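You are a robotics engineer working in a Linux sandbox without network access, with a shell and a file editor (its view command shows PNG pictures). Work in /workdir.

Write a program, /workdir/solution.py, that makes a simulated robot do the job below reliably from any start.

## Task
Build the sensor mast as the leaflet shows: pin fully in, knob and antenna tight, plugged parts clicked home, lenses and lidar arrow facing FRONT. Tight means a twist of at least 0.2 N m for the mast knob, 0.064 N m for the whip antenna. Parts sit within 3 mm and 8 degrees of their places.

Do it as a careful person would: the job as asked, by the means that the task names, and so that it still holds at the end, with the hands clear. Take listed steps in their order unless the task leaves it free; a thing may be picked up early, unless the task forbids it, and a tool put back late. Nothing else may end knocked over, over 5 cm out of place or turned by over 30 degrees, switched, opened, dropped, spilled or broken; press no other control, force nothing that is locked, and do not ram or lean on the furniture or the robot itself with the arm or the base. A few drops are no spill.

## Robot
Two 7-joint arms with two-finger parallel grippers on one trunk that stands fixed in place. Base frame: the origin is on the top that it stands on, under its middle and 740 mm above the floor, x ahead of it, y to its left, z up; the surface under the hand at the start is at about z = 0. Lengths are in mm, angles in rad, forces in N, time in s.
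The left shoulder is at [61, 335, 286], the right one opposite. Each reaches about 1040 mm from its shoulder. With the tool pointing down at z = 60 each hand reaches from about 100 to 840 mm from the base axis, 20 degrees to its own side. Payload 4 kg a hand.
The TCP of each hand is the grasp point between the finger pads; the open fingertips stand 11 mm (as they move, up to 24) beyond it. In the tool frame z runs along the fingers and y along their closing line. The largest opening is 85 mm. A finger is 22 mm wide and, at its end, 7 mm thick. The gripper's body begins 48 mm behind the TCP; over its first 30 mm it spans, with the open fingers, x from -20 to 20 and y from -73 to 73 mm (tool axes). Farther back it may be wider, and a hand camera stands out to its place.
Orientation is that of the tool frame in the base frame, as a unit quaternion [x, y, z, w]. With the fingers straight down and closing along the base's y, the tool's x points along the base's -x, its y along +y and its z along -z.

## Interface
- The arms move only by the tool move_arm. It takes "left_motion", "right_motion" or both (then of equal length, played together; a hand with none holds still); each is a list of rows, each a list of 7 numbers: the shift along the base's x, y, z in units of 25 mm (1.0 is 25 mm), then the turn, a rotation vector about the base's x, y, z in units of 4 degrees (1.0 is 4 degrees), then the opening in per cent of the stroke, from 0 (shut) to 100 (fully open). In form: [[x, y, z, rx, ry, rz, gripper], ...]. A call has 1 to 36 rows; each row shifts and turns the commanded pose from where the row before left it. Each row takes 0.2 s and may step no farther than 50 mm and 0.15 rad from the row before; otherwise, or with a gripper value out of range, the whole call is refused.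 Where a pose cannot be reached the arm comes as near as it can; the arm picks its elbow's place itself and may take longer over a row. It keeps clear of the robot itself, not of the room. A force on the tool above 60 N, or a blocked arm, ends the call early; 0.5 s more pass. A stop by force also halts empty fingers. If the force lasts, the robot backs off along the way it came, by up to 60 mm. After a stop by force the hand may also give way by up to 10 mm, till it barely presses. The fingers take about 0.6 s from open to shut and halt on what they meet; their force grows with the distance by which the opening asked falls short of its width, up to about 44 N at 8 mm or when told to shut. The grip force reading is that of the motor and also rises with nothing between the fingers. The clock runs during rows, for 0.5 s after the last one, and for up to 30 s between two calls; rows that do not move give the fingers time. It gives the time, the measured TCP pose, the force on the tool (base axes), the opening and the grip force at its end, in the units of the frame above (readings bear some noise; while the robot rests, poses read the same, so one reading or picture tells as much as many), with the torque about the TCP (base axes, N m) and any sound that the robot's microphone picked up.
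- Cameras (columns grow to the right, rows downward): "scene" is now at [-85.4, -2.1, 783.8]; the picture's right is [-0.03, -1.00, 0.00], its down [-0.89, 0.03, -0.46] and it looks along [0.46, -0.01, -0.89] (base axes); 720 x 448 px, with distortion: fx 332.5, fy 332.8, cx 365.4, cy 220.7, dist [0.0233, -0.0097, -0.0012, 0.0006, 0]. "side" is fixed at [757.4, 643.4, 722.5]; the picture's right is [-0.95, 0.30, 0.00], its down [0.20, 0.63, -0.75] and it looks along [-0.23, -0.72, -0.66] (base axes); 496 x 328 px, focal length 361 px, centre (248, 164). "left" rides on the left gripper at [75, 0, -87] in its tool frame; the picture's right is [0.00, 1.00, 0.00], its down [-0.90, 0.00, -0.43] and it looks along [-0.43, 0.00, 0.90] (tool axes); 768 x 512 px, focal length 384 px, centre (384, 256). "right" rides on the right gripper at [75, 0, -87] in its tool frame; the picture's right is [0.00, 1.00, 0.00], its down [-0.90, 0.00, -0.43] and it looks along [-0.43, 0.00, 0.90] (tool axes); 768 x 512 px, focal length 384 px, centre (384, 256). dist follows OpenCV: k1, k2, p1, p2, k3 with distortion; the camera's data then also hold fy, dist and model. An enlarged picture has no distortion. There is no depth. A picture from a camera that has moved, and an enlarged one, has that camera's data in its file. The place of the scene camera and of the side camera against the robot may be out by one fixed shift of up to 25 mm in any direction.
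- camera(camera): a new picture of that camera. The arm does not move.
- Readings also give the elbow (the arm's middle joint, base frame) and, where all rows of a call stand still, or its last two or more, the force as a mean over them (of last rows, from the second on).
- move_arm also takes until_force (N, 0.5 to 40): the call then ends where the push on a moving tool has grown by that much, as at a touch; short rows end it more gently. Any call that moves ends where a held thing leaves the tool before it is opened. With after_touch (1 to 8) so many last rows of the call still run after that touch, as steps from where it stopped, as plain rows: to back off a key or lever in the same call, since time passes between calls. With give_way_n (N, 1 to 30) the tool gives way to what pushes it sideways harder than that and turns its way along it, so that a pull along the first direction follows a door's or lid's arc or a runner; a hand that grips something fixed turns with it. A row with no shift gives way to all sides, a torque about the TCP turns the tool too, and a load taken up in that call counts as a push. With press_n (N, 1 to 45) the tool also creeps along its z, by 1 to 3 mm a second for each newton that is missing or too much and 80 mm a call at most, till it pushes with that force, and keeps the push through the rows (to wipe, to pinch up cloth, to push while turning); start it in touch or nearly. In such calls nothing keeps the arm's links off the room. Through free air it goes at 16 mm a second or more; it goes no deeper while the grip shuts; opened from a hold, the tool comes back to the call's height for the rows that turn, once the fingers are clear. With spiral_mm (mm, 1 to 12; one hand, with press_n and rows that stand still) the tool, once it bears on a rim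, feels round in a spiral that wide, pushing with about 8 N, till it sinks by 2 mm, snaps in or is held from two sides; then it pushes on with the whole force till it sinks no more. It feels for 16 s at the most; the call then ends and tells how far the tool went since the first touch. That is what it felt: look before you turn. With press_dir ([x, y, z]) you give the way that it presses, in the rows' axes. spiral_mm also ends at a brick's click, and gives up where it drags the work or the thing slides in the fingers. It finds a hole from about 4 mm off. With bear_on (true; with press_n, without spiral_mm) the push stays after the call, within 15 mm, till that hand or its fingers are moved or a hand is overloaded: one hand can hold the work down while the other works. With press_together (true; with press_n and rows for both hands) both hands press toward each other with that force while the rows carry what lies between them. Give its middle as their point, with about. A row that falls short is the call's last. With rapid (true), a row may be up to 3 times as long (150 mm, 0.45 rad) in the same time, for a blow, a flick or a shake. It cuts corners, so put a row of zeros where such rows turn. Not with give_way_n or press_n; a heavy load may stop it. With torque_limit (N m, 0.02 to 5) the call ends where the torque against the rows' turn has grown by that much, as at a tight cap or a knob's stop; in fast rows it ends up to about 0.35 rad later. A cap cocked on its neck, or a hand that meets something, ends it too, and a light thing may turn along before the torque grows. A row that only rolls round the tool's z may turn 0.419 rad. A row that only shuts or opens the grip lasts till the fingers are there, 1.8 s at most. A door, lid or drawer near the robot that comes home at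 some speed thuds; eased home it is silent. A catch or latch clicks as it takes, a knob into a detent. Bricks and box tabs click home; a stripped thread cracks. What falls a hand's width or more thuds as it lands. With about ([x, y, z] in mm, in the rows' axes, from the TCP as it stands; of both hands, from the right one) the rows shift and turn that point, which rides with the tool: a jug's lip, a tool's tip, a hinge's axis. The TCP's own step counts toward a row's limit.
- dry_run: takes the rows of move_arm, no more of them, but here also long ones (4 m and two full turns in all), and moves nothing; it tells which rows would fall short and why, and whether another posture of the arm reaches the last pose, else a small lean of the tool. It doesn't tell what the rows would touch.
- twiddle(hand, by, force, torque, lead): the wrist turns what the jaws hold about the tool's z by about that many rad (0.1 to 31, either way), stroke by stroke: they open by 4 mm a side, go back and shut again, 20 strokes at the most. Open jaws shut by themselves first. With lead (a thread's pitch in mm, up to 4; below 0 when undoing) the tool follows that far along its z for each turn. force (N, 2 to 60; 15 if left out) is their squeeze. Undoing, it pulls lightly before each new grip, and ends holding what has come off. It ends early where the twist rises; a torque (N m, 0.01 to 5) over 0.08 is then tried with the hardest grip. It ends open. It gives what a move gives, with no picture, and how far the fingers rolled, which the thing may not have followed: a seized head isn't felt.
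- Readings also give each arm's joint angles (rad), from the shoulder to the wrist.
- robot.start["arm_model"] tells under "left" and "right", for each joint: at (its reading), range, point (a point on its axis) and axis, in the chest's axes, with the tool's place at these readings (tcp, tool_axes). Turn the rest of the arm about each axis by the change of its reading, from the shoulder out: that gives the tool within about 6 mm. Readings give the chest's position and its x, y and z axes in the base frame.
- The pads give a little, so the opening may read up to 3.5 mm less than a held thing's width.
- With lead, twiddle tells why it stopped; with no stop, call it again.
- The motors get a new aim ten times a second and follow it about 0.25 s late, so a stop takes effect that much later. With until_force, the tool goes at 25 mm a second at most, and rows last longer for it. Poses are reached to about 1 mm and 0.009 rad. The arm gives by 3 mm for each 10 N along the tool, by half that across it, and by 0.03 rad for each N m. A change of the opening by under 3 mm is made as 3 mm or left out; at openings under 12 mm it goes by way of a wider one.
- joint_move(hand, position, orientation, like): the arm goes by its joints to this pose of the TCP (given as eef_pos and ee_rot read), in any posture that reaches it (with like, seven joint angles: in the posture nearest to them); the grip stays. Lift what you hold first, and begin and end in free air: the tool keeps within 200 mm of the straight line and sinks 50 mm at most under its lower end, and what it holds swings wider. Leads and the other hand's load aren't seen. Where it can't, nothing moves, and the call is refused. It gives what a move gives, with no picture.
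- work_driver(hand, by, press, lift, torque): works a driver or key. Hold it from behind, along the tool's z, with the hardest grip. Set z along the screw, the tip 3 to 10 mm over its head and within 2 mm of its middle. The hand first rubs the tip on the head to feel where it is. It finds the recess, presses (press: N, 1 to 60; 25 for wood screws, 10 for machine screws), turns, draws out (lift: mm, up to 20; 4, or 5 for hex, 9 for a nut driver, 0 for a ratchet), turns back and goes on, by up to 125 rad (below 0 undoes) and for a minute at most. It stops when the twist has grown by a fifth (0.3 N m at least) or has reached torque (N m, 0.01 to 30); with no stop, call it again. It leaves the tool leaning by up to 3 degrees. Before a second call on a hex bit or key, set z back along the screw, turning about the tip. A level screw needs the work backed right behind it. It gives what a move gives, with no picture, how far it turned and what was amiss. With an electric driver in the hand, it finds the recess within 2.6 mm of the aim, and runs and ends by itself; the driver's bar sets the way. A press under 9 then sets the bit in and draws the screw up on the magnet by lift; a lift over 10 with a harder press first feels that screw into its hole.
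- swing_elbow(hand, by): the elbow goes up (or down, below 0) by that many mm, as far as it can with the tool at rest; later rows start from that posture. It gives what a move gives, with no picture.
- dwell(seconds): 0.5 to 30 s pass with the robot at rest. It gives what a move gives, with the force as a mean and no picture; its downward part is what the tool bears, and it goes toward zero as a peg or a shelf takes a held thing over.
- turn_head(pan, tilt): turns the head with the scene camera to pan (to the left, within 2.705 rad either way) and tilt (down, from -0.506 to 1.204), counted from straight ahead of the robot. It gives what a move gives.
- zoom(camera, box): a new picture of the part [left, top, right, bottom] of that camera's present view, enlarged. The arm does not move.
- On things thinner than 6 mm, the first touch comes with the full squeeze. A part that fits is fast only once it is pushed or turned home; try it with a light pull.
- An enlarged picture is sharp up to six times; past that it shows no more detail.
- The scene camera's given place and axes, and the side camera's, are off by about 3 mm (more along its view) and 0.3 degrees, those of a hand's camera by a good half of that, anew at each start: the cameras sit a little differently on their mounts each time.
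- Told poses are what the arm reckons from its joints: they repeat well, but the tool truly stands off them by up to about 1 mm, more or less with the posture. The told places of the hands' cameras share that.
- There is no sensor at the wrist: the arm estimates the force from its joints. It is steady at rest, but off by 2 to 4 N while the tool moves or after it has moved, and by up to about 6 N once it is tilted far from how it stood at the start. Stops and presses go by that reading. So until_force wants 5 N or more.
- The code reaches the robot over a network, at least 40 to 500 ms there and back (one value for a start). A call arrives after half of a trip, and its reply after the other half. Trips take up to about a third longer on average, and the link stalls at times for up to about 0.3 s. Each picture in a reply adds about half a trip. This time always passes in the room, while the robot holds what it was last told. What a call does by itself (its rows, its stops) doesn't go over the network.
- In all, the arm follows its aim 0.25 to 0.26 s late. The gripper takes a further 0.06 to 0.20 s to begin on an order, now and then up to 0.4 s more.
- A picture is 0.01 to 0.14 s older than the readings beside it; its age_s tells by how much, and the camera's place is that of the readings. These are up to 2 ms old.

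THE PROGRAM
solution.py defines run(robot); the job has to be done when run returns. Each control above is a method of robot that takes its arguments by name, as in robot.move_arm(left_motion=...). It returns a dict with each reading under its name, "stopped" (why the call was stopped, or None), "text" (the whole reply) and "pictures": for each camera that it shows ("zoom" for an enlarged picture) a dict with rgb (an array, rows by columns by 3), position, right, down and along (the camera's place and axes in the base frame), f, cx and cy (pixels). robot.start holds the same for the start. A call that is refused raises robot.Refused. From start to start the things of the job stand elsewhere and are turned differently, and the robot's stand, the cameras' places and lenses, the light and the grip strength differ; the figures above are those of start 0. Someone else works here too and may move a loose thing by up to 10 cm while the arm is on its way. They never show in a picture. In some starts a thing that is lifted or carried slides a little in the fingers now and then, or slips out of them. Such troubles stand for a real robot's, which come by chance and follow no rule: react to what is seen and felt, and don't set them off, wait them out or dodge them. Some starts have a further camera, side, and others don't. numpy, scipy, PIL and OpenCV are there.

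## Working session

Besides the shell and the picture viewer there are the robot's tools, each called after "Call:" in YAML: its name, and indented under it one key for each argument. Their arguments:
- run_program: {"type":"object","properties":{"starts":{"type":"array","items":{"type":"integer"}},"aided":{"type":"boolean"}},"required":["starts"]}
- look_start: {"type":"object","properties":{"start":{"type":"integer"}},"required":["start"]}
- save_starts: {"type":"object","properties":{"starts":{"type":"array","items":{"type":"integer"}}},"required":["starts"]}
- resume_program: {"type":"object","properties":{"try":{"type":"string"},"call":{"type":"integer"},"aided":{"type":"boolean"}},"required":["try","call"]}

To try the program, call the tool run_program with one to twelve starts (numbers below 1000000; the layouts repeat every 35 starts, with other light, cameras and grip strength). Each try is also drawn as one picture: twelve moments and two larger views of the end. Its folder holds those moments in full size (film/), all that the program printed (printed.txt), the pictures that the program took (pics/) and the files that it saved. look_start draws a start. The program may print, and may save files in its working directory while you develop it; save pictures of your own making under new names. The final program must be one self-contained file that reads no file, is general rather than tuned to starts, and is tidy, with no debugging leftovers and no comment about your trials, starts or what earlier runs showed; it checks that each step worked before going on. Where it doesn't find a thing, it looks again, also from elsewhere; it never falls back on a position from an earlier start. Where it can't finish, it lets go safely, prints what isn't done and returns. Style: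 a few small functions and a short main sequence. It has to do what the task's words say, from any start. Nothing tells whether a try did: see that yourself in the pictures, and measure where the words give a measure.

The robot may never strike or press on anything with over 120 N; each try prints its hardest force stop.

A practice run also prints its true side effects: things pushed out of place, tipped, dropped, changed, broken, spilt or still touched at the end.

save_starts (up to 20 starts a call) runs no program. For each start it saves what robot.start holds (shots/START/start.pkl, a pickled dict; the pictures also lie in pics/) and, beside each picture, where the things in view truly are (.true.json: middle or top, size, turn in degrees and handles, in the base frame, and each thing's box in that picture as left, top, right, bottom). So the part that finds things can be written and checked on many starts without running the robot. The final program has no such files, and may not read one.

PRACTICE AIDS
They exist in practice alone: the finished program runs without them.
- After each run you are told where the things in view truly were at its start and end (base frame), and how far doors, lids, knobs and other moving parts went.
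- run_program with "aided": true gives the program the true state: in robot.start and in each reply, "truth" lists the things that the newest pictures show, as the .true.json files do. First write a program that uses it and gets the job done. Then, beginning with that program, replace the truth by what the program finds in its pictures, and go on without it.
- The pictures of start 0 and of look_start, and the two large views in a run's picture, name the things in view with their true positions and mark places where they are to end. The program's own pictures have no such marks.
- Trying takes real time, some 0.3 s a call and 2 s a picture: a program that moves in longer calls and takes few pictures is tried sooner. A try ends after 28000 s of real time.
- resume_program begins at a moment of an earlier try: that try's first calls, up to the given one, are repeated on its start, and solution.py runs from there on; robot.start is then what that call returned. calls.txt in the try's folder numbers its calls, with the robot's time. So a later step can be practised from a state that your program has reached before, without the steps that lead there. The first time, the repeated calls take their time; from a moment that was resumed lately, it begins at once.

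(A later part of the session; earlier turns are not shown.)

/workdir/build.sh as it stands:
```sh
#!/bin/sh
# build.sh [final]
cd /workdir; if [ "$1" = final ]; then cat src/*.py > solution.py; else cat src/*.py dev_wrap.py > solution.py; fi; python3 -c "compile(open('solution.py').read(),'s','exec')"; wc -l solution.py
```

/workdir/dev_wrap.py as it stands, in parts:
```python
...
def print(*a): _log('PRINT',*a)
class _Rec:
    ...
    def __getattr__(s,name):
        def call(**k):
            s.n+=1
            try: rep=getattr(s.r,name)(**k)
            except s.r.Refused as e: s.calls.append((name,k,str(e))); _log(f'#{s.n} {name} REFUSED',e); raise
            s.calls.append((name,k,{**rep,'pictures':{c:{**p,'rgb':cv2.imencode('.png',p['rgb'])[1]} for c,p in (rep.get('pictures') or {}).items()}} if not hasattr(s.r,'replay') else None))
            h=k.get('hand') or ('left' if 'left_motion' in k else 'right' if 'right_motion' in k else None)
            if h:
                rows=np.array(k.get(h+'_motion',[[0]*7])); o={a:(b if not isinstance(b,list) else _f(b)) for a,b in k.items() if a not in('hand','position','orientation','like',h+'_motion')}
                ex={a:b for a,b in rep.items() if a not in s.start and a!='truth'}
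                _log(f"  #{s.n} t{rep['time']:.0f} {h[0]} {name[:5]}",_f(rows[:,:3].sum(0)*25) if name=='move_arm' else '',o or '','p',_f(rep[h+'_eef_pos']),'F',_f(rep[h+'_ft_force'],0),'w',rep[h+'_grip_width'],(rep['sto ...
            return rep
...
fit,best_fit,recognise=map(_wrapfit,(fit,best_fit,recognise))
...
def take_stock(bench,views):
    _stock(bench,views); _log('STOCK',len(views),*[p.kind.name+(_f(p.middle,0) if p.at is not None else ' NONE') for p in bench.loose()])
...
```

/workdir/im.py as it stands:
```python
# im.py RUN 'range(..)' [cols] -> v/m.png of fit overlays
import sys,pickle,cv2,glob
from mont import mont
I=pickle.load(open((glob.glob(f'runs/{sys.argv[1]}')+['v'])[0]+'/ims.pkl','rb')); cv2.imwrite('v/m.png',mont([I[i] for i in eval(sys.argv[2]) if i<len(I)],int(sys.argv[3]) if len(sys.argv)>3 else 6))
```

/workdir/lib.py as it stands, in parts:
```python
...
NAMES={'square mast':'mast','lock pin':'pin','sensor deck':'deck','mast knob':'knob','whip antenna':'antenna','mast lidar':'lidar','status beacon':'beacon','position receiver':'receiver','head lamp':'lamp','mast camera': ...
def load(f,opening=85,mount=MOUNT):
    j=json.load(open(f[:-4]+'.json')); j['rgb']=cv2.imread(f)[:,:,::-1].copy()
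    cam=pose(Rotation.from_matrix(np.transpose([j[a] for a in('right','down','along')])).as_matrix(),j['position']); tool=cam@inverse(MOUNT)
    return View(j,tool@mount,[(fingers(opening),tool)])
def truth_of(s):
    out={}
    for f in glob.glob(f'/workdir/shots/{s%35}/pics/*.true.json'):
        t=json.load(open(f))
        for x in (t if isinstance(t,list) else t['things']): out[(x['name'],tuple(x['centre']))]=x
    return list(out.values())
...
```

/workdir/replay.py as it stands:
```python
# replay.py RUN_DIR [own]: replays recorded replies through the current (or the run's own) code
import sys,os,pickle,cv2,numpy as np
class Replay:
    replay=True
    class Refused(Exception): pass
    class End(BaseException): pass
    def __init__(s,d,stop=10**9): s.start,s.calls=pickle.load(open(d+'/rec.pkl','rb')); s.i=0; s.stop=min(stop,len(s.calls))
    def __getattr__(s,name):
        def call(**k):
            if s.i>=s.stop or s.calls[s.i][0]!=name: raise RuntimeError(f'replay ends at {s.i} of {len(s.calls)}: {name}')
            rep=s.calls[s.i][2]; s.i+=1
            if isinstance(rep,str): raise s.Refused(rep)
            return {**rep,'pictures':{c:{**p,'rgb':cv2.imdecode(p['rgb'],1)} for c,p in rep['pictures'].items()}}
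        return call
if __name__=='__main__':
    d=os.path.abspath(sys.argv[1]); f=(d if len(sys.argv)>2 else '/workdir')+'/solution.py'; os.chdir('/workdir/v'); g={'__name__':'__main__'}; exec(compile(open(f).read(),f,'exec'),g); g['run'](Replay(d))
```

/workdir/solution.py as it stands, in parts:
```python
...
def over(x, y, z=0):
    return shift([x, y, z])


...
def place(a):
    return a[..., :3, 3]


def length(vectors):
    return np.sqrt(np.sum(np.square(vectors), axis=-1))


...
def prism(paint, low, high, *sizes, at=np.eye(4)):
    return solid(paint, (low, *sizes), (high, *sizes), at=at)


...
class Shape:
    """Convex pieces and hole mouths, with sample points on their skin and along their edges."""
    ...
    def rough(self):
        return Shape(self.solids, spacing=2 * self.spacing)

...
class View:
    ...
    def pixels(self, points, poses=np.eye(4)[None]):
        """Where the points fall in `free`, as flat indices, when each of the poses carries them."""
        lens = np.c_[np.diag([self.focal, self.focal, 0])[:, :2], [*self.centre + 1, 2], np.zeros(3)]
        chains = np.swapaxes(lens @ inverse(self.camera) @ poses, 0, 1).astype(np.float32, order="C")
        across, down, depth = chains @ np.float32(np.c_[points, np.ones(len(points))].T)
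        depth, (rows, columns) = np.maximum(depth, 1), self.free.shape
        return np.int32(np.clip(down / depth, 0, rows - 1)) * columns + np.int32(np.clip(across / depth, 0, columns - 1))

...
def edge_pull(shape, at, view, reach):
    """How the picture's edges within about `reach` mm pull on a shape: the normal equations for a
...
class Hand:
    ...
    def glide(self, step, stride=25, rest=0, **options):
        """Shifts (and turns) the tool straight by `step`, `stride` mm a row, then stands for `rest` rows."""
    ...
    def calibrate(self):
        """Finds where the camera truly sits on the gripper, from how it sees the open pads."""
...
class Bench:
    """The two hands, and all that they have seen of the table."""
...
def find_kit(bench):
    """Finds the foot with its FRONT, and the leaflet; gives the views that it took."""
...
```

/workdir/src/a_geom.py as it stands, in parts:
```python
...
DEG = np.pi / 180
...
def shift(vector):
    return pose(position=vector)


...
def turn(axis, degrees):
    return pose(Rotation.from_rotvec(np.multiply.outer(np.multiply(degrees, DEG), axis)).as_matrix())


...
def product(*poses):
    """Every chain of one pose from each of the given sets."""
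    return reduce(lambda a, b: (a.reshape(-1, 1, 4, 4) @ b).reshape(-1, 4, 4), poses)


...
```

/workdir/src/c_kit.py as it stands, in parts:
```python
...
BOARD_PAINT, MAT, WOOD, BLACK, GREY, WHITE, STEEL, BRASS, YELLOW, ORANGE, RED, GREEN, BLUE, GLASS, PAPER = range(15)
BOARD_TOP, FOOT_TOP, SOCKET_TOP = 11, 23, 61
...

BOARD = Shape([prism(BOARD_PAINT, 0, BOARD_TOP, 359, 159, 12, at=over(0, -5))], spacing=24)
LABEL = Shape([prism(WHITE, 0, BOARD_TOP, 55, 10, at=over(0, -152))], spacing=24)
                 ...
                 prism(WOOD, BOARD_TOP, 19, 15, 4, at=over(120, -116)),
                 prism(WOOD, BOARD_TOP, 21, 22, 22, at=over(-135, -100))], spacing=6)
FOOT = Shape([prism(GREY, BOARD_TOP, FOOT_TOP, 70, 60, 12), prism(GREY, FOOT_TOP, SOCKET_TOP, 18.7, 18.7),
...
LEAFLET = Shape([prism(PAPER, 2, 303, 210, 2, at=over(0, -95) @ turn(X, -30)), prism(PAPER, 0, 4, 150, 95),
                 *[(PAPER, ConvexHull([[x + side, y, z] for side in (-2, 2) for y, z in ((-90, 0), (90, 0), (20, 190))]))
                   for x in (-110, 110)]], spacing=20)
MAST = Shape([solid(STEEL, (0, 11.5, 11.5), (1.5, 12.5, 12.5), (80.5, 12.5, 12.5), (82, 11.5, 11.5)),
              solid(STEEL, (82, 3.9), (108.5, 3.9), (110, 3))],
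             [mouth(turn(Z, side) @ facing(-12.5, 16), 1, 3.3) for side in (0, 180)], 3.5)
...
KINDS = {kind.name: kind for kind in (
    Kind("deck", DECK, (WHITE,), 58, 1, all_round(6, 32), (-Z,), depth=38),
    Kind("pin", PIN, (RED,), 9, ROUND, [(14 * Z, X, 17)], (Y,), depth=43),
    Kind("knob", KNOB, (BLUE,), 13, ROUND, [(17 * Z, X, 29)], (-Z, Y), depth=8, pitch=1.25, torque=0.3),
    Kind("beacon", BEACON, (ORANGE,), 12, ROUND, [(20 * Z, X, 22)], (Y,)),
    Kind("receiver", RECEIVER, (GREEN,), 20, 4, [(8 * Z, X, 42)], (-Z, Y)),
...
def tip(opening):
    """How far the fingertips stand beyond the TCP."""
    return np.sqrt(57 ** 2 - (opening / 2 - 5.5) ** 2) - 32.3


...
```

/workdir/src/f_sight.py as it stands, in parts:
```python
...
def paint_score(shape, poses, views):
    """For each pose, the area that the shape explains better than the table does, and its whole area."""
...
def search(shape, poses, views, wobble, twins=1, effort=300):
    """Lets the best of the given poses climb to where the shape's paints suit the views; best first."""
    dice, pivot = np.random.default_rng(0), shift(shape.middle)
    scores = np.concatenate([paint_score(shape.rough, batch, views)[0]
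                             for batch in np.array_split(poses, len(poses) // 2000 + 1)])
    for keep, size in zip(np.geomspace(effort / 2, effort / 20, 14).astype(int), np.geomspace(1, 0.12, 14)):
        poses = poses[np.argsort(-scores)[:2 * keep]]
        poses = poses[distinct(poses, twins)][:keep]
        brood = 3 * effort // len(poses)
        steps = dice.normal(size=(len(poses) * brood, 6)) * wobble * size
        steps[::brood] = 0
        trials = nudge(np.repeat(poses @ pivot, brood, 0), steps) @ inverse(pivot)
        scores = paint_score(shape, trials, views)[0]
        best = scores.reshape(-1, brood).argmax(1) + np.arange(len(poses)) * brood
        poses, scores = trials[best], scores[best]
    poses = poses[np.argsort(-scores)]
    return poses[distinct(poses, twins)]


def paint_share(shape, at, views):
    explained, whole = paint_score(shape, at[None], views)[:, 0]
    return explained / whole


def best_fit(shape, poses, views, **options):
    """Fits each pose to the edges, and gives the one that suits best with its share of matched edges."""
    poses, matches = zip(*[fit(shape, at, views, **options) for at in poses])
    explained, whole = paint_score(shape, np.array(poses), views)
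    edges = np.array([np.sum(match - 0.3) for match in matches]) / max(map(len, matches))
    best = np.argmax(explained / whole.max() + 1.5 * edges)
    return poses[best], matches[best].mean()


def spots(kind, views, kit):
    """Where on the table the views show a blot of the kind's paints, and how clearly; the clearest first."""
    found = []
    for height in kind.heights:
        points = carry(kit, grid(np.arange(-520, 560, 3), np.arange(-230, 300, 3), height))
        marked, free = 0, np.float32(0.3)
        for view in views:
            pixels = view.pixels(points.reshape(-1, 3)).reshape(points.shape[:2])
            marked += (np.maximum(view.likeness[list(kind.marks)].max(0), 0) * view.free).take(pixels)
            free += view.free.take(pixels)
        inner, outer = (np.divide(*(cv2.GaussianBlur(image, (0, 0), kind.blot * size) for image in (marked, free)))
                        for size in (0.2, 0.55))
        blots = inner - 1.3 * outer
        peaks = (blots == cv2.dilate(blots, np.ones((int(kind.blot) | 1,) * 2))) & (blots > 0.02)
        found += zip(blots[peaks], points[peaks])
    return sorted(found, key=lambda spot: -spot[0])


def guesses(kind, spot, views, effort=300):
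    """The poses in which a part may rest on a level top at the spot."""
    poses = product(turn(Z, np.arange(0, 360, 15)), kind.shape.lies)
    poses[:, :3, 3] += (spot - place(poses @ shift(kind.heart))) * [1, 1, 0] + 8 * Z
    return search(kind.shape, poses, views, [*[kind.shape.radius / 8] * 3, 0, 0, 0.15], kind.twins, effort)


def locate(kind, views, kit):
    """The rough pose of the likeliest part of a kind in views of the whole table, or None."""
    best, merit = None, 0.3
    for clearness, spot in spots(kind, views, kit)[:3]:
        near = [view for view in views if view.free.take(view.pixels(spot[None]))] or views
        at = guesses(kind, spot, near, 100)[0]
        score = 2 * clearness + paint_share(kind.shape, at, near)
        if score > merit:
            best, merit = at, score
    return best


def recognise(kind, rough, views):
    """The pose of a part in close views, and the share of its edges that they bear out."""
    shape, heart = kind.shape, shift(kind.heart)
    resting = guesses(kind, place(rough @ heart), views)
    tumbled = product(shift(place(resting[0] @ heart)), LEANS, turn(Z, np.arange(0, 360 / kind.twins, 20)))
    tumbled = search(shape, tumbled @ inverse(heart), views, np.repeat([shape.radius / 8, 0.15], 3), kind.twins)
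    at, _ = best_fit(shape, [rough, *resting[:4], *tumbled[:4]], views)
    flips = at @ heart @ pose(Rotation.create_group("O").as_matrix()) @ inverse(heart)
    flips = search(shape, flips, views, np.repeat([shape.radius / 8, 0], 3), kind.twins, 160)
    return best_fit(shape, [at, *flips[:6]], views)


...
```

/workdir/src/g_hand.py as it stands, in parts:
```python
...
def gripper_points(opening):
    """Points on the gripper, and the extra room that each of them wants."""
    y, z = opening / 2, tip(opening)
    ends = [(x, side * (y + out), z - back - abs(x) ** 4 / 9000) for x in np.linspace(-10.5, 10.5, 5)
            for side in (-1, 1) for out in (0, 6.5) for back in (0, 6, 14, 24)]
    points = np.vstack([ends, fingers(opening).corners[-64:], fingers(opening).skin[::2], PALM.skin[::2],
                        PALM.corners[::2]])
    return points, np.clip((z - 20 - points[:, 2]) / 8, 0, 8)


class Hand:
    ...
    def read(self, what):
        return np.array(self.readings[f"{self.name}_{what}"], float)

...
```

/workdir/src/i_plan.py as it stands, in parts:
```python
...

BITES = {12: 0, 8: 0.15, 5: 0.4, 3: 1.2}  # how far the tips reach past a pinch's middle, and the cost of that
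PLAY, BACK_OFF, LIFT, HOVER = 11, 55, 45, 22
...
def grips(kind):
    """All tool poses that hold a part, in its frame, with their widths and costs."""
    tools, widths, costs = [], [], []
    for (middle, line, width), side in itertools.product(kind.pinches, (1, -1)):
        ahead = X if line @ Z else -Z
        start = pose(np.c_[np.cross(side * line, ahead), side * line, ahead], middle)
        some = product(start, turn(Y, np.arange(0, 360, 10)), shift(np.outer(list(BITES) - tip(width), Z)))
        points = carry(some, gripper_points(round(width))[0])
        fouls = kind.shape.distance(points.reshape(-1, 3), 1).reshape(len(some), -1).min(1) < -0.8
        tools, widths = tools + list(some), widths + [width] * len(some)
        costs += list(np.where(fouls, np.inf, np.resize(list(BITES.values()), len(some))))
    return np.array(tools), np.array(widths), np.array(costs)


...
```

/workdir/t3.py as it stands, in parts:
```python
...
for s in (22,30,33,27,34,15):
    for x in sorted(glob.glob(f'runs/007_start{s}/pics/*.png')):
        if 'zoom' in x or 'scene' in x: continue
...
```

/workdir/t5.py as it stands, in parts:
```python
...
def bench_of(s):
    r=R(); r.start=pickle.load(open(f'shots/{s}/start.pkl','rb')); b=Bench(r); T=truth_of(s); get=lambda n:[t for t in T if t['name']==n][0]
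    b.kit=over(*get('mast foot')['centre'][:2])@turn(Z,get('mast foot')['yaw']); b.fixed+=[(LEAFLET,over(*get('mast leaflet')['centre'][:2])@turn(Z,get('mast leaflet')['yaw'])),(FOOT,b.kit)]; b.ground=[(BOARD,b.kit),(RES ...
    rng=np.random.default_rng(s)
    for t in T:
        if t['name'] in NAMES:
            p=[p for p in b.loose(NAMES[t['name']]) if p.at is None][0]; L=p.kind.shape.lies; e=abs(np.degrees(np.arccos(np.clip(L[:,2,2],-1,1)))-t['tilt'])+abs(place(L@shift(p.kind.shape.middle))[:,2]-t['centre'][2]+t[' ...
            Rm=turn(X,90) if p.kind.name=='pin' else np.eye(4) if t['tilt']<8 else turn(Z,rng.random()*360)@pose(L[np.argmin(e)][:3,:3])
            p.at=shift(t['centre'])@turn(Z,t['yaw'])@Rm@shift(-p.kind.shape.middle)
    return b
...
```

```bash
cd /workdir && python3 - <<'E'
s=open('src/i_plan.py').read()
s=s.replace("BITES = {12: 0, 8: 0.15, 5: 0.4, 3: 1.2}  # how far the tips reach past a pinch's middle, and the cost of that","BITES = {12: 0, 8: 0.15, 5.5: 0.45, 3.5: 1.1}  # how far the pads reach past a pinch's middle: what that costs")
s=s.replace('''    tools, widths, costs = [], [], []
''','''    tools, widths, costs = [], [], []
    angles = np.arange(0, 360, 10)[:, None]
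    slant = np.abs((angles + 45) % 90 - 45) * DEG
    depths = (list(BITES) - 8 * np.sin(slant)) / np.cos(slant)
''').replace('''        some = product(start, turn(Y, np.arange(0, 360, 10)), shift(np.outer(list(BITES) - tip(width), Z)))
''','''        some = (start @ turn(Y, angles[:, 0])[:, None] @ shift((depths - tip(width))[..., None] * Z)).reshape(-1, 4, 4)
''')
open('src/i_plan.py','w').write(s)
s=open('src/g_hand.py').read()
s=s.replace('''    ends = [(x, side * (y + out), z - back - abs(x) ** 4 / 9000) for x in np.linspace(-10.5, 10.5, 5)
''','''    ends = [(x, side * (y + out), z - back - (x / 9.4) ** 8) for x in (-10.7, -8, -3, 3, 8, 10.7)
''').replace("(0, 6, 14, 24)]","(0, 9, 20)]")
open('src/g_hand.py','w').write(s)
E
./build.sh; (OMP_NUM_THREADS=1 python3 t5.py 'range(0,35,2)' > v/p0.txt 2>&1 &  OMP_NUM_THREADS=1 python3 t5.py 'range(1,35,2)' > v/p1.txt 2>&1 &)
```

```text
1400 solution.py
```

Call:
run_program:
  starts: [0]
  aided: true

```text
start 0: the program ran to its end; ended at 147 s after 67 calls; force stops 0; side effects: none; picture: runs/008_start0/film.png
truly, at the start (base frame, mm): square mast middle [595.0, -235.0, 66.0], turned 90.0 degrees; lock pin middle [591.0, 20.0, 28.0], turned 90.0 degrees; sensor deck middle [417.0, -338.0, 30.0], turned 90.0 degrees; mast lidar middle [430.0, 44.0, 36.0], turned 172.0 degrees; mast knob middle [530.0, -235.0, 23.0], turned 90.0 degrees; whip antenna middle [505.0, 190.0, 47.0], turned 90.0 degrees; mast camera middle [626.0, -447.0, 26.0], turned 37.0 degrees; mast camera middle [427.0, 300.0, 20.0], turned 12.0 degrees; head lamp middle [639.0, -376.0, 22.0], turned -129.0 degrees; head lamp middle [595.0, 274.0, 14.0], turned 79.0 degrees; position receiver middle [557.0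, 133.0, 24.0], turned 74.0 degrees; status beacon middle [629.0, 159.0, 22.0], turned 144.0 degrees; mast foot middle [495.0, -100.0, 36.0], turned 90.0 degrees; mast kit board middle [500.0, -100.0, 15.0], turned 90.0 degrees; mast leaflet middle [194.0, -12.0, 133.0], turned 100.0 degrees; duster middle [356.0, -589.0, 17.0], its own corners [[328.0, -622.0, 1.0], [293.0, -499.0, 4.0], [322.0, -499.0, 1.0], [461.0, -633.0, 2.0]], 33% lying open
truly, at the end (base frame, mm): square mast middle [595.0, -235.0, 66.0], turned 90.0 degrees; lock pin middle [591.0, 20.0, 28.0], turned 90.0 degrees; sensor deck middle [417.0, -338.0, 30.0], turned 90.0 degrees; mast lidar middle [430.0, 44.0, 36.0], turned 172.0 degrees; mast knob middle [530.0, -235.0, 23.0], turned 90.0 degrees; whip antenna middle [505.0, 190.0, 47.0], turned 90.0 degrees; mast camera middle [626.0, -447.0, 26.0], turned 37.0 degrees; mast camera middle [427.0, 300.0, 20.0], turned 12.0 degrees; head lamp middle [639.0, -376.0, 22.0], turned -129.0 degrees; head lamp middle [595.0, 274.0, 14.0], turned 79.0 degrees; position receiver middle [557.0, 133.0, 24.0], turned 74.0 degrees; status beacon middle [629.0, 159.0, 22.0], turned 144.0 degrees; mast foot middle [495.0, -100.0, 36.0], turned 90.0 degrees; mast kit board middle [500.0, -100.0, 15.0], turned 90.0 degrees
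```

```bash
cd /workdir; cut -c1-260 runs/008_start0/log.txt | head -90
```

```text
  #1 t2 r move_ [0.0 0.0 132.0]  p [450.1 -304.3 400.9] F [1 0 -1] w 85.2  {"right joints allow a turn about the tool's z of": [6.109, -0.873]}
  #3 t4 l move_ [0.0 0.0 109.2]  p [450.6 91.3 400.7] F [2 -1 0] w 85.2  {"left joints allow a turn about the tool's z of": [0.698, -5.934]}
  #5 t12 l joint   p [379.9 570.3 429.7] F [3 -1 1] w 85.2  
  #6 t15 r joint   p [412.3 -335.4 399.6] F [-1 1 -1] w 85.2  
  #8 t22 r joint   p [380.4 -569.7 430.2] F [0 0 -0] w 85.2  
  #9 t24 l joint   p [522.5 306.8 407.8] F [-0 2 2] w 85.2  
   fit0 find_kit foot m0.69 n1 d [-0.8 0.8 -0.3] [0.0 -0.0 0.5] mid [495.3 -100.7 35.7] tilt [0]
   fit2 find_kit board m0.83 n279 d [-0.2 0.8 0.9] [0.0 -0.0 0.1] mid [500.1 -100.0 6.4] tilt [0]
  #11 t28 l joint   p [558.6 307.5 408.8] F [-1 0 1] w 85.2  
  #13 t30 l joint   p [481.9 103.6 404.9] F [1 1 2] w 85.2  
  #15 t34 l joint   p [379.8 570.4 430.1] F [2 -1 1] w 85.2  
  #16 t37 r joint   p [484.4 -299.0 407.5] F [-1 -2 0] w 85.2  
  #18 t39 r joint   p [483.8 -429.4 418.8] F [0 1 -1] w 85.2  
   fit4 find_kit leaflet m0.83 n1 d [1.7 -8.1 1.2] [0.0 0.0 -2.0] mid [195.6 -10.8 132.9] tilt [0]
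STOCK 6 deck[417 -339 34] pin[591 20 25] knob[529 -236 27] beacon[629 159 21] receiver[558 134 26] lamp[596 274 16] lamp[636 -378 22] lidar[430 43 35] camera[625 -447 21] camera[339 479 36] antenna[505 189 46] mast[260 -216 69]
  #20 t47 r joint   p [515.6 -157.5 211.6] F [-1 -1 0] w 85.2  
  #22 t50 r joint   p [490.4 -58.5 217.2] F [-1 -2 1] w 85.2  
   fit6 measure_foot foot m0.55 n1506 d [-0.6 -0.2 -0.1] [0.0 0.0 -0.1] mid [494.5 -100.2 36.8] tilt [0]
  #24 t53 r joint   p [327.6 -173.4 228.5] F [2 0 1] w 85.2  
  #26 t57 r joint   p [315.5 -311.4 209.2] F [2 3 0] w 85.2  
   fit8 inspect mast m0.32 n1 d [-16.6 -3.3 -4.3] [-7.6 -7.7 10.5] mid [242.5 -223.6 61.2] tilt [61]
  #28 t62 r joint   p [433.3 -127.2 396.9] F [-1 -0 -0] w 85.2  
  #30 t64 r joint   p [433.1 -240.7 418.4] F [-0 2 1] w 85.2  
  #32 t67 r joint   p [426.2 -382.6 407.6] F [-0 1 -0] w 85.2  
  #34 t73 r joint   p [380.5 -569.8 430.2] F [-1 1 1] w 85.2  
  #35 t76 l joint   p [563.3 323.3 404.9] F [0 3 1] w 85.2  
STOCK 4 deck[418 -338 36] pin[590 20 26] knob[530 -236 26] beacon[628 159 22] receiver[558 132 27] lamp[596 274 14] lamp[303 -519 22] lidar[430 42 35] camera[627 -448 21] camera[422 302 18] antenna[421 -218 34] mast[241 -220 74]
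  #37 t82 l joint   p [324.7 -189.4 226.8] F [1 1 -0] w 85.2  
  #39 t86 l joint   p [379.9 570.2 430.6] F [2 -0 1] w 85.2  
  #40 t92 r joint   p [263.7 -302.0 230.2] F [1 -2 1] w 85.2  
   fit10 inspect mast m0.30 n1 d [-11.0 4.3 -45.3] [108.1 13.7 -39.9] mid [230.1 -209.7 32.2] tilt [110]
  #42 t97 r joint   p [404.7 11.3 418.9] F [-0 -2 0] w 85.2  
  #44 t99 r joint   p [403.5 -102.0 404.2] F [-0 -1 -0] w 85.2  
  #46 t101 r joint   p [486.9 -307.8 400.3] F [-2 1 -0] w 85.2  
  #48 t108 r joint   p [379.9 -570.2 430.1] F [0 -0 1] w 85.2  
  #49 t111 l joint   p [563.2 323.1 404.4] F [-1 1 2] w 85.2  
STOCK 4 deck[416 -337 31] pin[590 19 26] knob[531 -241 25] beacon[628 158 20] receiver[558 133 23] lamp[595 274 16] lamp[637 -379 23] lidar[430 42 34] camera[623 -446 25] camera[422 302 17] antenna[506 190 47] mast[597 -241 99]
  #51 t116 l joint   p [587.3 318.2 416.8] F [-1 0 2] w 85.2  
  #53 t119 l joint   p [436.8 319.8 410.1] F [1 0 2] w 85.2  
  #55 t122 l joint   p [273.3 9.1 395.6] F [-0 0 2] w 85.2  
  #57 t126 l joint   p [379.3 570.3 430.0] F [1 -1 1] w 85.2  
  #58 t128 r joint   p [664.1 -189.5 406.7] F [-2 -0 0] w 85.2  
  #60 t131 r joint   p [659.6 -424.8 410.4] F [-0 -0 1] w 85.2  
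  #62 t134 r joint   p [431.8 -498.8 412.6] F [1 -1 1] w 85.2  
STOCK 10 deck[416 -339 30] pin[590 19 26] knob[529 -236 25] beacon[628 158 21] receiver[558 133 25] lamp[595 274 14] lamp[637 -378 23] lidar[430 42 34] camera[624 -446 25] camera[270 -192 38] antenna[505 190 46] mast[592 -234 92]
  #64 t143 r joint   p [610.4 -290.6 260.8] F [-2 -0 0] w 85.2  
  #66 t146 r joint   p [617.5 -205.8 265.5] F [0 -1 0] w 85.2  
   fit12 inspect mast m0.13 n1 d [4.0 -3.2 -52.9] [-38.5 22.1 -154.6] mid [569.0 -227.4 47.2] tilt [148]
CRASH Trouble('it is not to be found') 
  File "solution.py", line 1397, in run
    try: _run(r)
         ~~~~^^^
  File "solution.py", line 1340, in run
    steps.pop(install(bench, name, host, seats))
              ~~~~~~~^^^^^^^^^^^^^^^^^^^^^^^^^^
  File "solution.py", line 1310, in install
    inspect(bench, part)
    ~~~~~~~^^^^^^^^^^^^^
  File "solution.py", line 1050, in inspect
    raise Trouble("it is not to be found")
```

```bash
cd /workdir
python3 - <<'E'
s=open('src/f_sight.py').read()
s=s.replace('''        scores = paint_score(shape, trials, views)[0]
''','''        lowest = trials[:, 2, 3] + (trials[:, 2, :3] @ shape.corners.T).min(1)
        trials[:, 2, 3] += np.clip(lowest, -1, 22) - lowest
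        scores = paint_score(shape, trials, views)[0]
''')
a=s.index('def locate'); b=s.index('def recognise')
s=s[:a]+'''def evidence(shape, at, views):
    """How well the views bear a pose out, by its paints, by its edges and by bare table around it."""
    total, count = 0, 0.7
    for view in views:
        seen = view.free.take(view.pixels(shape.rough.skin, at[None])).mean()
        explained, whole = paint_score(shape, at[None], [view])[:, 0]
        total, count = total + explained / whole + 2 * seen * (edge_pull(shape, at, view, 1.5)[2].mean() - 0.3), count + seen
    return total / count


def locate(kind, views, kit):
    """The rough pose of the likeliest part of a kind in views of the whole table, or None."""
    found = [(0.2, kit @ MAST_STAND)] if kind.shape is MAST else []
    for clearness, spot in spots(kind, views, kit)[:4]:
        near = [view for view in views if view.free.take(view.pixels(spot[None]))]
        if near:
            found.append((clearness, best_fit(kind.shape, guesses(kind, spot, near, 100)[:2], near)[0]))
    merits = [clearness + evidence(kind.shape, at, views) for clearness, at in found]
    DEBUG.append((kind.name, [(c, m, at) for (c, at), m in zip(found, merits)]))
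    return found[np.argmax(merits)][1] if max(merits, default=0) > 0.5 else None


DEBUG = []


'''+s[b:]
a=s.index('def paint_share'); b=s.index('def best_fit'); s=s[:a]+s[b:]
s=s.replace("(blots > 0.02)","(blots > 0.12)")
open('src/f_sight.py','w').write(s)
s=open('src/c_kit.py').read()
s=s.replace("BOARD = Shape(","MAST_STAND = over(-135, -100, BOARD_TOP)\nBOARD = Shape(",1).replace("prism(WOOD, BOARD_TOP, 21, 22, 22, at=over(-135, -100))","prism(WOOD, 0, 10, 22, 22, at=MAST_STAND)")
open('src/c_kit.py','w').write(s)
s=open('dev_wrap.py').read()
s=s.replace("and a!='truth'}","and a!='truth' and 'allow' not in a}")
open('dev_wrap.py','w').write(s)
E
cat > t4.py <<'E'
from lib import *
import lib,replay
def report(s,T):
    o=[]
    for n,c in DEBUG:
        P=np.array([t['centre'] for t in T if NAMES.get(t['name'])==n]+[[0,0,0]]); e=[length(P-place(at@shift(KINDS[n].shape.middle))).min() for _,_,at in c]
        g=max([(m,x) for (_,m,_),x in zip(c,e) if x<30],default=(0,0)); w=max([m for (_,m,_),x in zip(c,e) if x>=30],default=0)
        o.append(f'{n[:3]} {g[0]:.1f}'+(f'/{w:.1f}' if w>.3 else '')+('!!' if w>=g[0] else '')+(f'({g[1]:.0f})' if g[1]>8 else ''))
    print(s,' '.join(o),flush=True); DEBUG.clear()
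for d in sorted(sum((glob.glob('runs/'+a) for a in sys.argv[1:]),[])):
    s=int(d.split('start')[1]); T=truth_of(s); get=lambda n:[t for t in T if t['name']==n][0]; t0=time.time()
    if os.path.exists(d+'/rec.pkl'):
        r=replay.Replay(d); b=Bench(r)
        for h in b.hands: h.glide(Z); h.calibrate()
        vs=find_kit(b)
    else:
        class r: start=pickle.load(open(f'shots/{s}/start.pkl','rb'))
        b=Bench(r); b.kit=over(*get('mast foot')['centre'][:2])@turn(Z,get('mast foot')['yaw']); b.fixed.append((LEAFLET,over(*get('mast leaflet')['centre'][:2])@turn(Z,get('mast leaflet')['yaw'])))
        vs=[load(x) for x in sorted(glob.glob(d+'/pics/*.png')) if 'zoom' not in x and '/000' not in x]
    take_stock(b,vs); report(s,T)
print(time.time()-t0)
E
OMP_NUM_THREADS=1 python3 t4.py '00[78]_*'; cat v/p0.txt v/p1.txt | sed 's/mast [^,]*, //' | sort -n
```

```text
1 dec 1.8 pin 1.5 kno 2.0 bea 1.5 rec 1.3 lam 1.1/0.8 lam 1.0/0.8 lid 1.8/0.6 cam 1.4/1.0(9) cam 1.0/1.0!! ant 1.1/0.4 mas 1.0/0.7
12 dec 1.9 pin 1.6 kno 2.0 bea 1.5 rec 1.9 lam 1.3/1.0 lam 1.2/1.0 lid 1.9/0.6 cam 1.6/0.7 cam 1.5/0.7 ant 1.6/0.4 mas 1.2
15 dec 1.8 pin 1.8 kno 2.0 bea 1.5(8) rec 0.0!! lam 1.6/0.7(10) lam 1.4/0.7(8) lid 2.0/0.7 cam 1.8(12) cam 1.1(9) ant 0.0/1.5!! mas 0.6
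17 dec 1.7 pin 1.6 kno 1.3(10) bea 1.6 rec 1.6 lam 1.2/0.9 lam 1.0/0.9(9) lid 1.8/0.5 cam 1.5(8) cam 1.1(12) ant 1.2/1.1 mas 1.0
22 dec 1.6 pin 1.4 kno 1.6 bea 1.9 rec 1.6 lam 1.2/0.8 lam 0.9/0.8 lid 1.5/0.6 cam 1.4 cam 1.2 ant 1.2(9) mas 1.0
24 dec 1.6 pin 1.6 kno 1.3 bea 1.6(13) rec 1.9 lam 1.4/0.9 lam 1.2/0.9 lid 1.9/0.8 cam 1.3 cam 0.7 ant 0.9/0.7(19) mas 0.3/0.7!!
27 dec 1.7 pin 1.6 kno 1.2 bea 1.8(9) rec 1.9 lam 1.5/0.8 lam 1.3/0.8(9) lid 1.4/0.5 cam 1.5(12) cam 1.4 ant 1.6/0.3 mas 1.2
3 dec 1.7 pin 1.4 kno 1.7 bea 1.4 rec 1.7 lam 1.3/0.9 lam 1.0/0.9 lid 1.5/0.4 cam 1.4/0.7 cam 1.3/0.7 ant 1.1/0.8 mas 0.8
30 dec 1.8 pin 1.7 kno 1.9 bea 1.5(13) rec 2.1 lam 1.8/0.8(10) lam 1.7/0.8 lid 1.4/0.5 cam 1.4(10) cam 1.4 ant 1.5(12) mas 1.0
31 dec 1.5 pin 1.4 kno 1.5 bea 1.2 rec 1.5 lam 1.0/0.7 lam 1.0/0.7 lid 1.8/0.8 cam 1.0(14) cam 0.9(8) ant 1.2/0.4 mas 0.9
33 dec 1.8 pin 1.6 kno 1.9 bea 1.6 rec 2.1 lam 1.5/0.8 lam 1.2/0.8 lid 1.9/0.6 cam 1.8 cam 1.1 ant 1.6 mas 0.7
34 dec 1.8 pin 1.7 kno 1.3 bea 1.7(11) rec 1.9 lam 1.4/0.8 lam 1.2/0.8(13) lid 1.8/0.6 cam 1.6/0.5 cam 0.0/0.5!! ant 1.6 mas 1.0
0 dec 1.8 pin 1.5 kno 1.6 bea 1.4 rec 1.6 lam 1.1/0.7 lam 0.9/0.7(10) lid 1.7/0.7 cam 1.8 cam 1.0(10) ant 0.9 mas 0.6/0.6
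22.26763677597046
0 pin l2.9 10/18, deck r1.2 10/10, knob r1.6 0/0, ante l0.3 0/0, lida r1.3 6/20, beac l6.8 22/70, rece l2.0 10/10, lamp l3.5 50/40, lamp* l10.0 4/30, lamp l4.4 60/30, came r4.2 39/20, came* l4.2 40/50, came l0.6 10/10 29s
1 pin* r6.2 10/10, pin r2.9 10/18, deck r1.3 0/0, knob r1.7 0/0, ante l0.9 0/0, lida r0.5 10/10, beac l6.6 22/70, rece r2.3 20/20, lamp* r5.8 10/10, lamp l3.2 40/50, lamp r3.9 30/60, came r0.8 10/10, came* l3.1 20/20, came r1.4 10/10 32s
2 pin l1.4 10/18, deck r1.3 10/10, knob r1.8 0/0, ante r0.5 0/0, lida l1.2 4/20, beac l3.5 41/50, rece r1.7 10/10, lamp r6.2 40/50, lamp* r5.9 10/10, lamp r3.0 40/50, came l5.0 30/30, came r0.8 20/20 26s
3 pin* r6.7 20/20, pin r3.1 10/18, deck r1.3 0/0, knob r1.7 0/0, ante l0.9 0/0, lida r0.8 18/0, beac* r7.6 20/20, beac r4.9 60/30, rece r2.4 20/20, lamp* r5.8 10/10, lamp r3.1 40/50, lamp* r7.1 20/20, lamp r4.7 60/30, came r1.4 10/10, came r1.1 0/0 34s
4 pin r3.9 18/10, deck r1.2 0/0, knob r1.7 0/0, ante l0.4 0/0, lida r0.6 0/0, beac l0.5 10/10, rece l2.5 5/30, lamp r4.2 30/60, lamp l3.0 40/50, came r1.1 10/10, came l1.0 10/10 23s
5 pin l1.5 10/18, deck r1.3 10/10, knob* r3.2 20/20, knob r0.7 0/0, ante r0.5 0/0, lida l0.7 2/20, beac* r5.9 8/0, beac l2.9 40/50, rece r2.6 20/20, lamp r4.2 50/40, lamp* l10.8 40/50, lamp l6.5 20/70, came r1.2 10/10, came r1.1 10/10 38s
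6 pin l1.8 25/20, deck l1.8 10/10, knob l1.1 0/0, ante r0.5 0/0, lida l0.6 27/10, beac l4.5 41/50, rece r2.5 20/20, lamp l4.7 60/30, lamp* l7.4 10/10, lamp l5.1 60/30, came l1.0 10/10, came r0.8 10/10 20s
7 pin r3.9 18/10, deck r1.2 0/0, knob r1.6 0/0, ante l0.5 0/0, lida r0.6 10/10, beac l1.7 34/10, rece r2.1 10/10, lamp* r15.5 36/10, lamp* r7.6 50/40, lamp r3.1 40/50, lamp l3.1 40/50, came r0.8 10/10, came* l4.5 18/10, came r3.1 60/30 32s
8 pin l1.8 25/20, deck l1.7 10/10, knob l1.9 0/0, ante r0.5 0/0, lida l0.3 10/10, beac* r6.3 13/10, beac l3.2 50/40, rece l2.1 20/20, lamp* l9.4 30/60, lamp r3.5 30/60, lamp l3.1 36/20, came l1.5 10/10, came l3.2 20/20 28s
9 pin l1.4 10/18, deck r1.4 10/10, knob* r3.4 20/20, knob r0.8 0/0, ante r0.6 0/0, lida l0.4 0/0, beac l5.2 32/60, rece r1.8 10/10, lamp l4.1 60/30, lamp r5.0 40/50, came r4.1 40/40, came r1.4 10/10 29s
10 pin l2.0 30/30, deck l2.0 10/10, knob l1.0 0/0, ante r0.5 0/0, lida r1.8 26/10, beac l4.6 41/50, rece r2.2 10/10, lamp* l8.7 20/20, lamp l6.0 60/30, lamp* r7.4 0/0, lamp l4.9 60/30, camera FAIL, came l2.3 10/10 31s
11 pin* r6.2 10/10, pin r2.9 10/18, deck r1.3 10/10, knob* r2.9 10/10, knob r0.7 0/0, ante l0.9 0/0, lida r0.5 0/0, beac* r8.1 20/20, beac r4.7 60/30, rece r2.6 5/20, lamp r5.8 50/40, lamp* r8.0 16/40, lamp r4.4 60/30, came r1.3 10/10, came* r3.0 20/20, came r1.2 10/10 43s
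12 pin r3.9 18/10, deck r1.2 0/0, knob r0.8 0/0, ante l0.5 0/0, lida r0.6 10/10, beac l4.6 41/50, rece l2.2 20/20, lamp* r5.8 10/10, lamp r3.4 30/60, lamp* l6.2 10/10, lamp r4.0 60/30, came r0.7 10/10, came l1.3 10/10 26s
13 pin* r6.3 10/10, pin r2.8 10/18, deck r1.3 0/0, knob r1.1 0/0, ante l0.9 0/0, lida r0.9 0/0, beac r3.7 61/30, rece l2.8 30/30, lamp* r6.4 10/10, lamp l3.4 40/50, lamp* l8.3 20/20, lamp r4.6 60/30, came r0.7 0/0, came r1.4 20/20 26s
14 pin l1.3 10/18, deck r1.2 0/0, knob* r2.6 10/10, knob r0.5 0/0, ante r0.5 0/0, lida r1.1 18/0, beac l4.2 41/50, rece r1.9 10/10, lamp* r5.9 10/10, lamp r3.1 40/50, lamp* l5.8 30/30, lamp r2.9 40/50, came r1.1 10/10, came r0.5 10/10 38s
15 pin l1.8 25/20, deck l1.7 10/10, knob* l3.2 20/20, knob l0.3 0/0, ante r0.5 0/0, lida l0.3 10/10, beac l4.5 32/60, rece r2.2 10/10, lamp* l15.6 10/10, lamp* l6.6 10/10, lamp l4.8 60/30, lamp* l9.5 40/40, lamp r6.2 60/30, came* l6.2 30/60, came r1.1 10/10, came* r4.0 20/20, came l2.0 30/30 41s
16 pin l1.9 25/20, deck l1.7 10/10, knob l1.9 0/0, ante r0.5 0/0, lida l0.3 10/10, beac l4.9 32/60, rece r2.2 20/20, lamp* l7.2 30/30, lamp r3.3 40/50, lamp* r7.8 20/20, lamp l4.4 60/30, came l2.9 30/30, came r5.3 30/30 22s
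17 pin* r6.7 10/10, pin r3.2 10/18, deck r1.3 10/10, knob r1.8 0/0, ante l0.9 0/0, lida r3.2 13/30, beac* l9.6 12/10, beac r5.1 60/30, rece l2.8 30/30, lamp r3.4 40/50, lamp l3.1 40/50, came r0.9 10/10, came r2.9 30/30 23s
18 pin l1.8 25/20, deck l1.7 10/10, knob l2.0 0/0, ante r0.5 0/0, lida l0.4 10/10, beac* l5.7 8/0, beac l3.2 50/40, rece r2.2 10/10, lamp* l7.8 50/40, lamp l3.1 40/50, lamp l3.9 40/50, came* l3.7 30/30, came l1.1 10/10, came r1.3 10/10 29s
19 pin l1.4 10/18, deck r1.3 10/10, knob r1.8 0/0, ante r0.6 0/0, lida r1.9 20/30, beac l4.9 22/70, rece r3.3 20/20, lamp r4.1 50/40, lamp* r7.2 10/10, lamp r4.6 60/30, came r1.8 30/30, came r1.3 10/10 26s
20 pin r3.9 18/10, deck r1.2 0/0, knob r1.6 0/0, ante l0.5 0/0, lida r0.6 0/0, beac l5.0 41/50, rece l2.1 20/20, lamp* r6.7 30/30, lamp l3.2 40/50, lamp r4.4 60/30, came r0.4 0/0, came l1.1 10/10 20s
21 pin* r6.2 10/10, pin r2.9 10/18, deck r1.3 0/0, knob r1.8 0/0, ante l0.9 0/0, lida r0.8 18/0, beac l6.7 22/70, rece l3.1 30/30, lamp* r7.2 10/10, lamp r4.5 60/30, lamp l3.2 40/50, came r1.2 10/10, came l1.1 20/20 26s
22 pin l1.5 10/18, deck r1.3 10/10, knob r1.1 0/0, ante r0.5 0/0, lida l0.5 10/10, beac l3.6 41/50, rece r1.7 10/10, lamp r3.2 40/50, lamp r4.3 50/40, came r1.4 20/20, came r0.6 10/10 20s
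23 pin l1.5 10/18, deck r1.4 10/10, knob l1.3 0/0, ante r0.7 0/0, lida r0.5 10/10, beac l1.8 34/10, rece r2.5 20/20, lamp* l7.5 20/20, lamp r4.6 50/40, lamp* l7.3 20/20, lamp r4.5 60/30, came r1.5 20/20, came r0.7 10/10 30s
24 pin l2.3 10/18, deck r1.3 0/0, knob r1.7 0/0, ante l0.3 0/0, lida l1.0 8/10, beac l3.9 41/50, rece l2.4 20/20, lamp r4.2 30/60, lamp* l10.6 50/40, lamp l6.8 60/30, came r0.7 0/0, came* l2.9 14/20, came l0.8 0/0 31s
25 pin* r6.3 10/10, pin r2.9 10/18, deck r1.4 10/10, knob r0.9 0/0, ante l0.9 0/0, lida r0.5 10/10, beac l7.1 22/70, rece r2.7 20/20, lamp* r6.2 10/10, lamp r3.3 40/50, lamp r4.5 60/30, came r1.2 0/0, came* l4.7 14/20, came r3.2 60/30 30s
26 pin l1.5 10/18, deck r1.3 10/10, knob r1.1 0/0, ante r0.5 0/0, lida r0.7 0/0, beac* r5.4 12/10, beac l2.8 40/50, rece r1.6 10/10, lamp FAIL, lamp* l7.0 30/30, lamp r4.6 60/30, came r1.4 10/10, came r1.3 10/10 33s
27 pin l1.8 25/20, deck l1.7 10/10, knob l1.9 0/0, ante r0.5 0/0, lida l0.4 10/10, beac l4.4 32/60, rece r2.6 10/10, lamp* l6.8 16/40, lamp r3.2 40/50, lamp* r8.8 10/10, lamp l6.3 60/30, came l2.1 30/30, came* r5.7 60/30, came r2.3 50/40 27s
28 pin l1.4 10/18, deck r1.4 10/10, knob r1.8 0/0, ante r0.6 0/0, lida r0.4 0/0, beac l3.6 41/50, rece r2.4 10/10, lamp* r6.1 10/10, lamp r3.0 40/50, lamp* l6.9 20/20, lamp l4.3 60/30, came r1.9 30/30, came r1.1 0/0 28s
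29 pin l1.4 10/18, deck r1.3 10/10, knob r1.8 0/0, ante r0.5 0/0, lida r0.4 0/0, beac l2.9 41/50, rece r1.7 10/10, lamp FAIL, lamp* r6.9 10/10, lamp r4.6 60/30, came r1.4 10/10, came l1.0 10/10 23s
30 pin l1.8 25/20, deck l1.7 10/10, knob l1.9 0/0, ante r0.5 0/0, lida l0.3 10/10, beac* l8.9 12/10, beac l4.2 40/50, rece r2.3 10/10, lamp l4.6 60/30, lamp* l9.8 40/50, lamp r3.1 40/50, came l2.4 0/0, came* r16.0 50/40, came* l4.9 40/50, came r1.3 10/10 31s
31 pin l1.4 10/18, deck r1.3 10/10, knob r0.8 0/0, ante r0.5 0/0, lida r0.4 0/0, beac l3.9 32/60, rece l2.3 20/20, lamp* r12.5 40/50, lamp r5.0 20/70, lamp* l9.7 40/40, lamp r4.1 50/40, came r1.3 10/10, came l0.7 20/20 21s
32 pin l2.2 20/25, deck r1.3 10/10, knob* r3.2 10/10, knob r0.9 0/0, ante r0.5 0/0, lida r0.4 0/0, beac* r5.6 30/30, beac l2.9 40/50, rece l1.9 10/10, lamp* r6.4 10/10, lamp r3.7 50/40, lamp* l5.7 30/30, lamp r3.4 40/50, came r1.1 20/20, came l0.7 20/20 35s
33 pin l1.3 10/18, deck r1.5 0/0, knob* r2.7 10/10, knob r0.5 0/0, ante r0.5 0/0, lida r0.4 0/0, beac l3.6 41/50, rece r2.4 20/20, lamp r3.9 30/60, lamp* r5.8 10/10, lamp r3.3 40/50, came* r4.7 10/10, came r2.8 50/40, came r0.9 0/0 34s
34 pin l1.8 25/20, deck l1.7 10/10, knob l1.8 0/0, ante r0.6 0/0, lida l0.4 10/10, beac l3.7 51/40, rece r2.2 10/10, lamp* l7.3 26/30, lamp r3.5 30/60, lamp* r6.9 10/10, lamp l4.4 60/30, came l1.0 10/10, came l1.7 20/20 22s
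```

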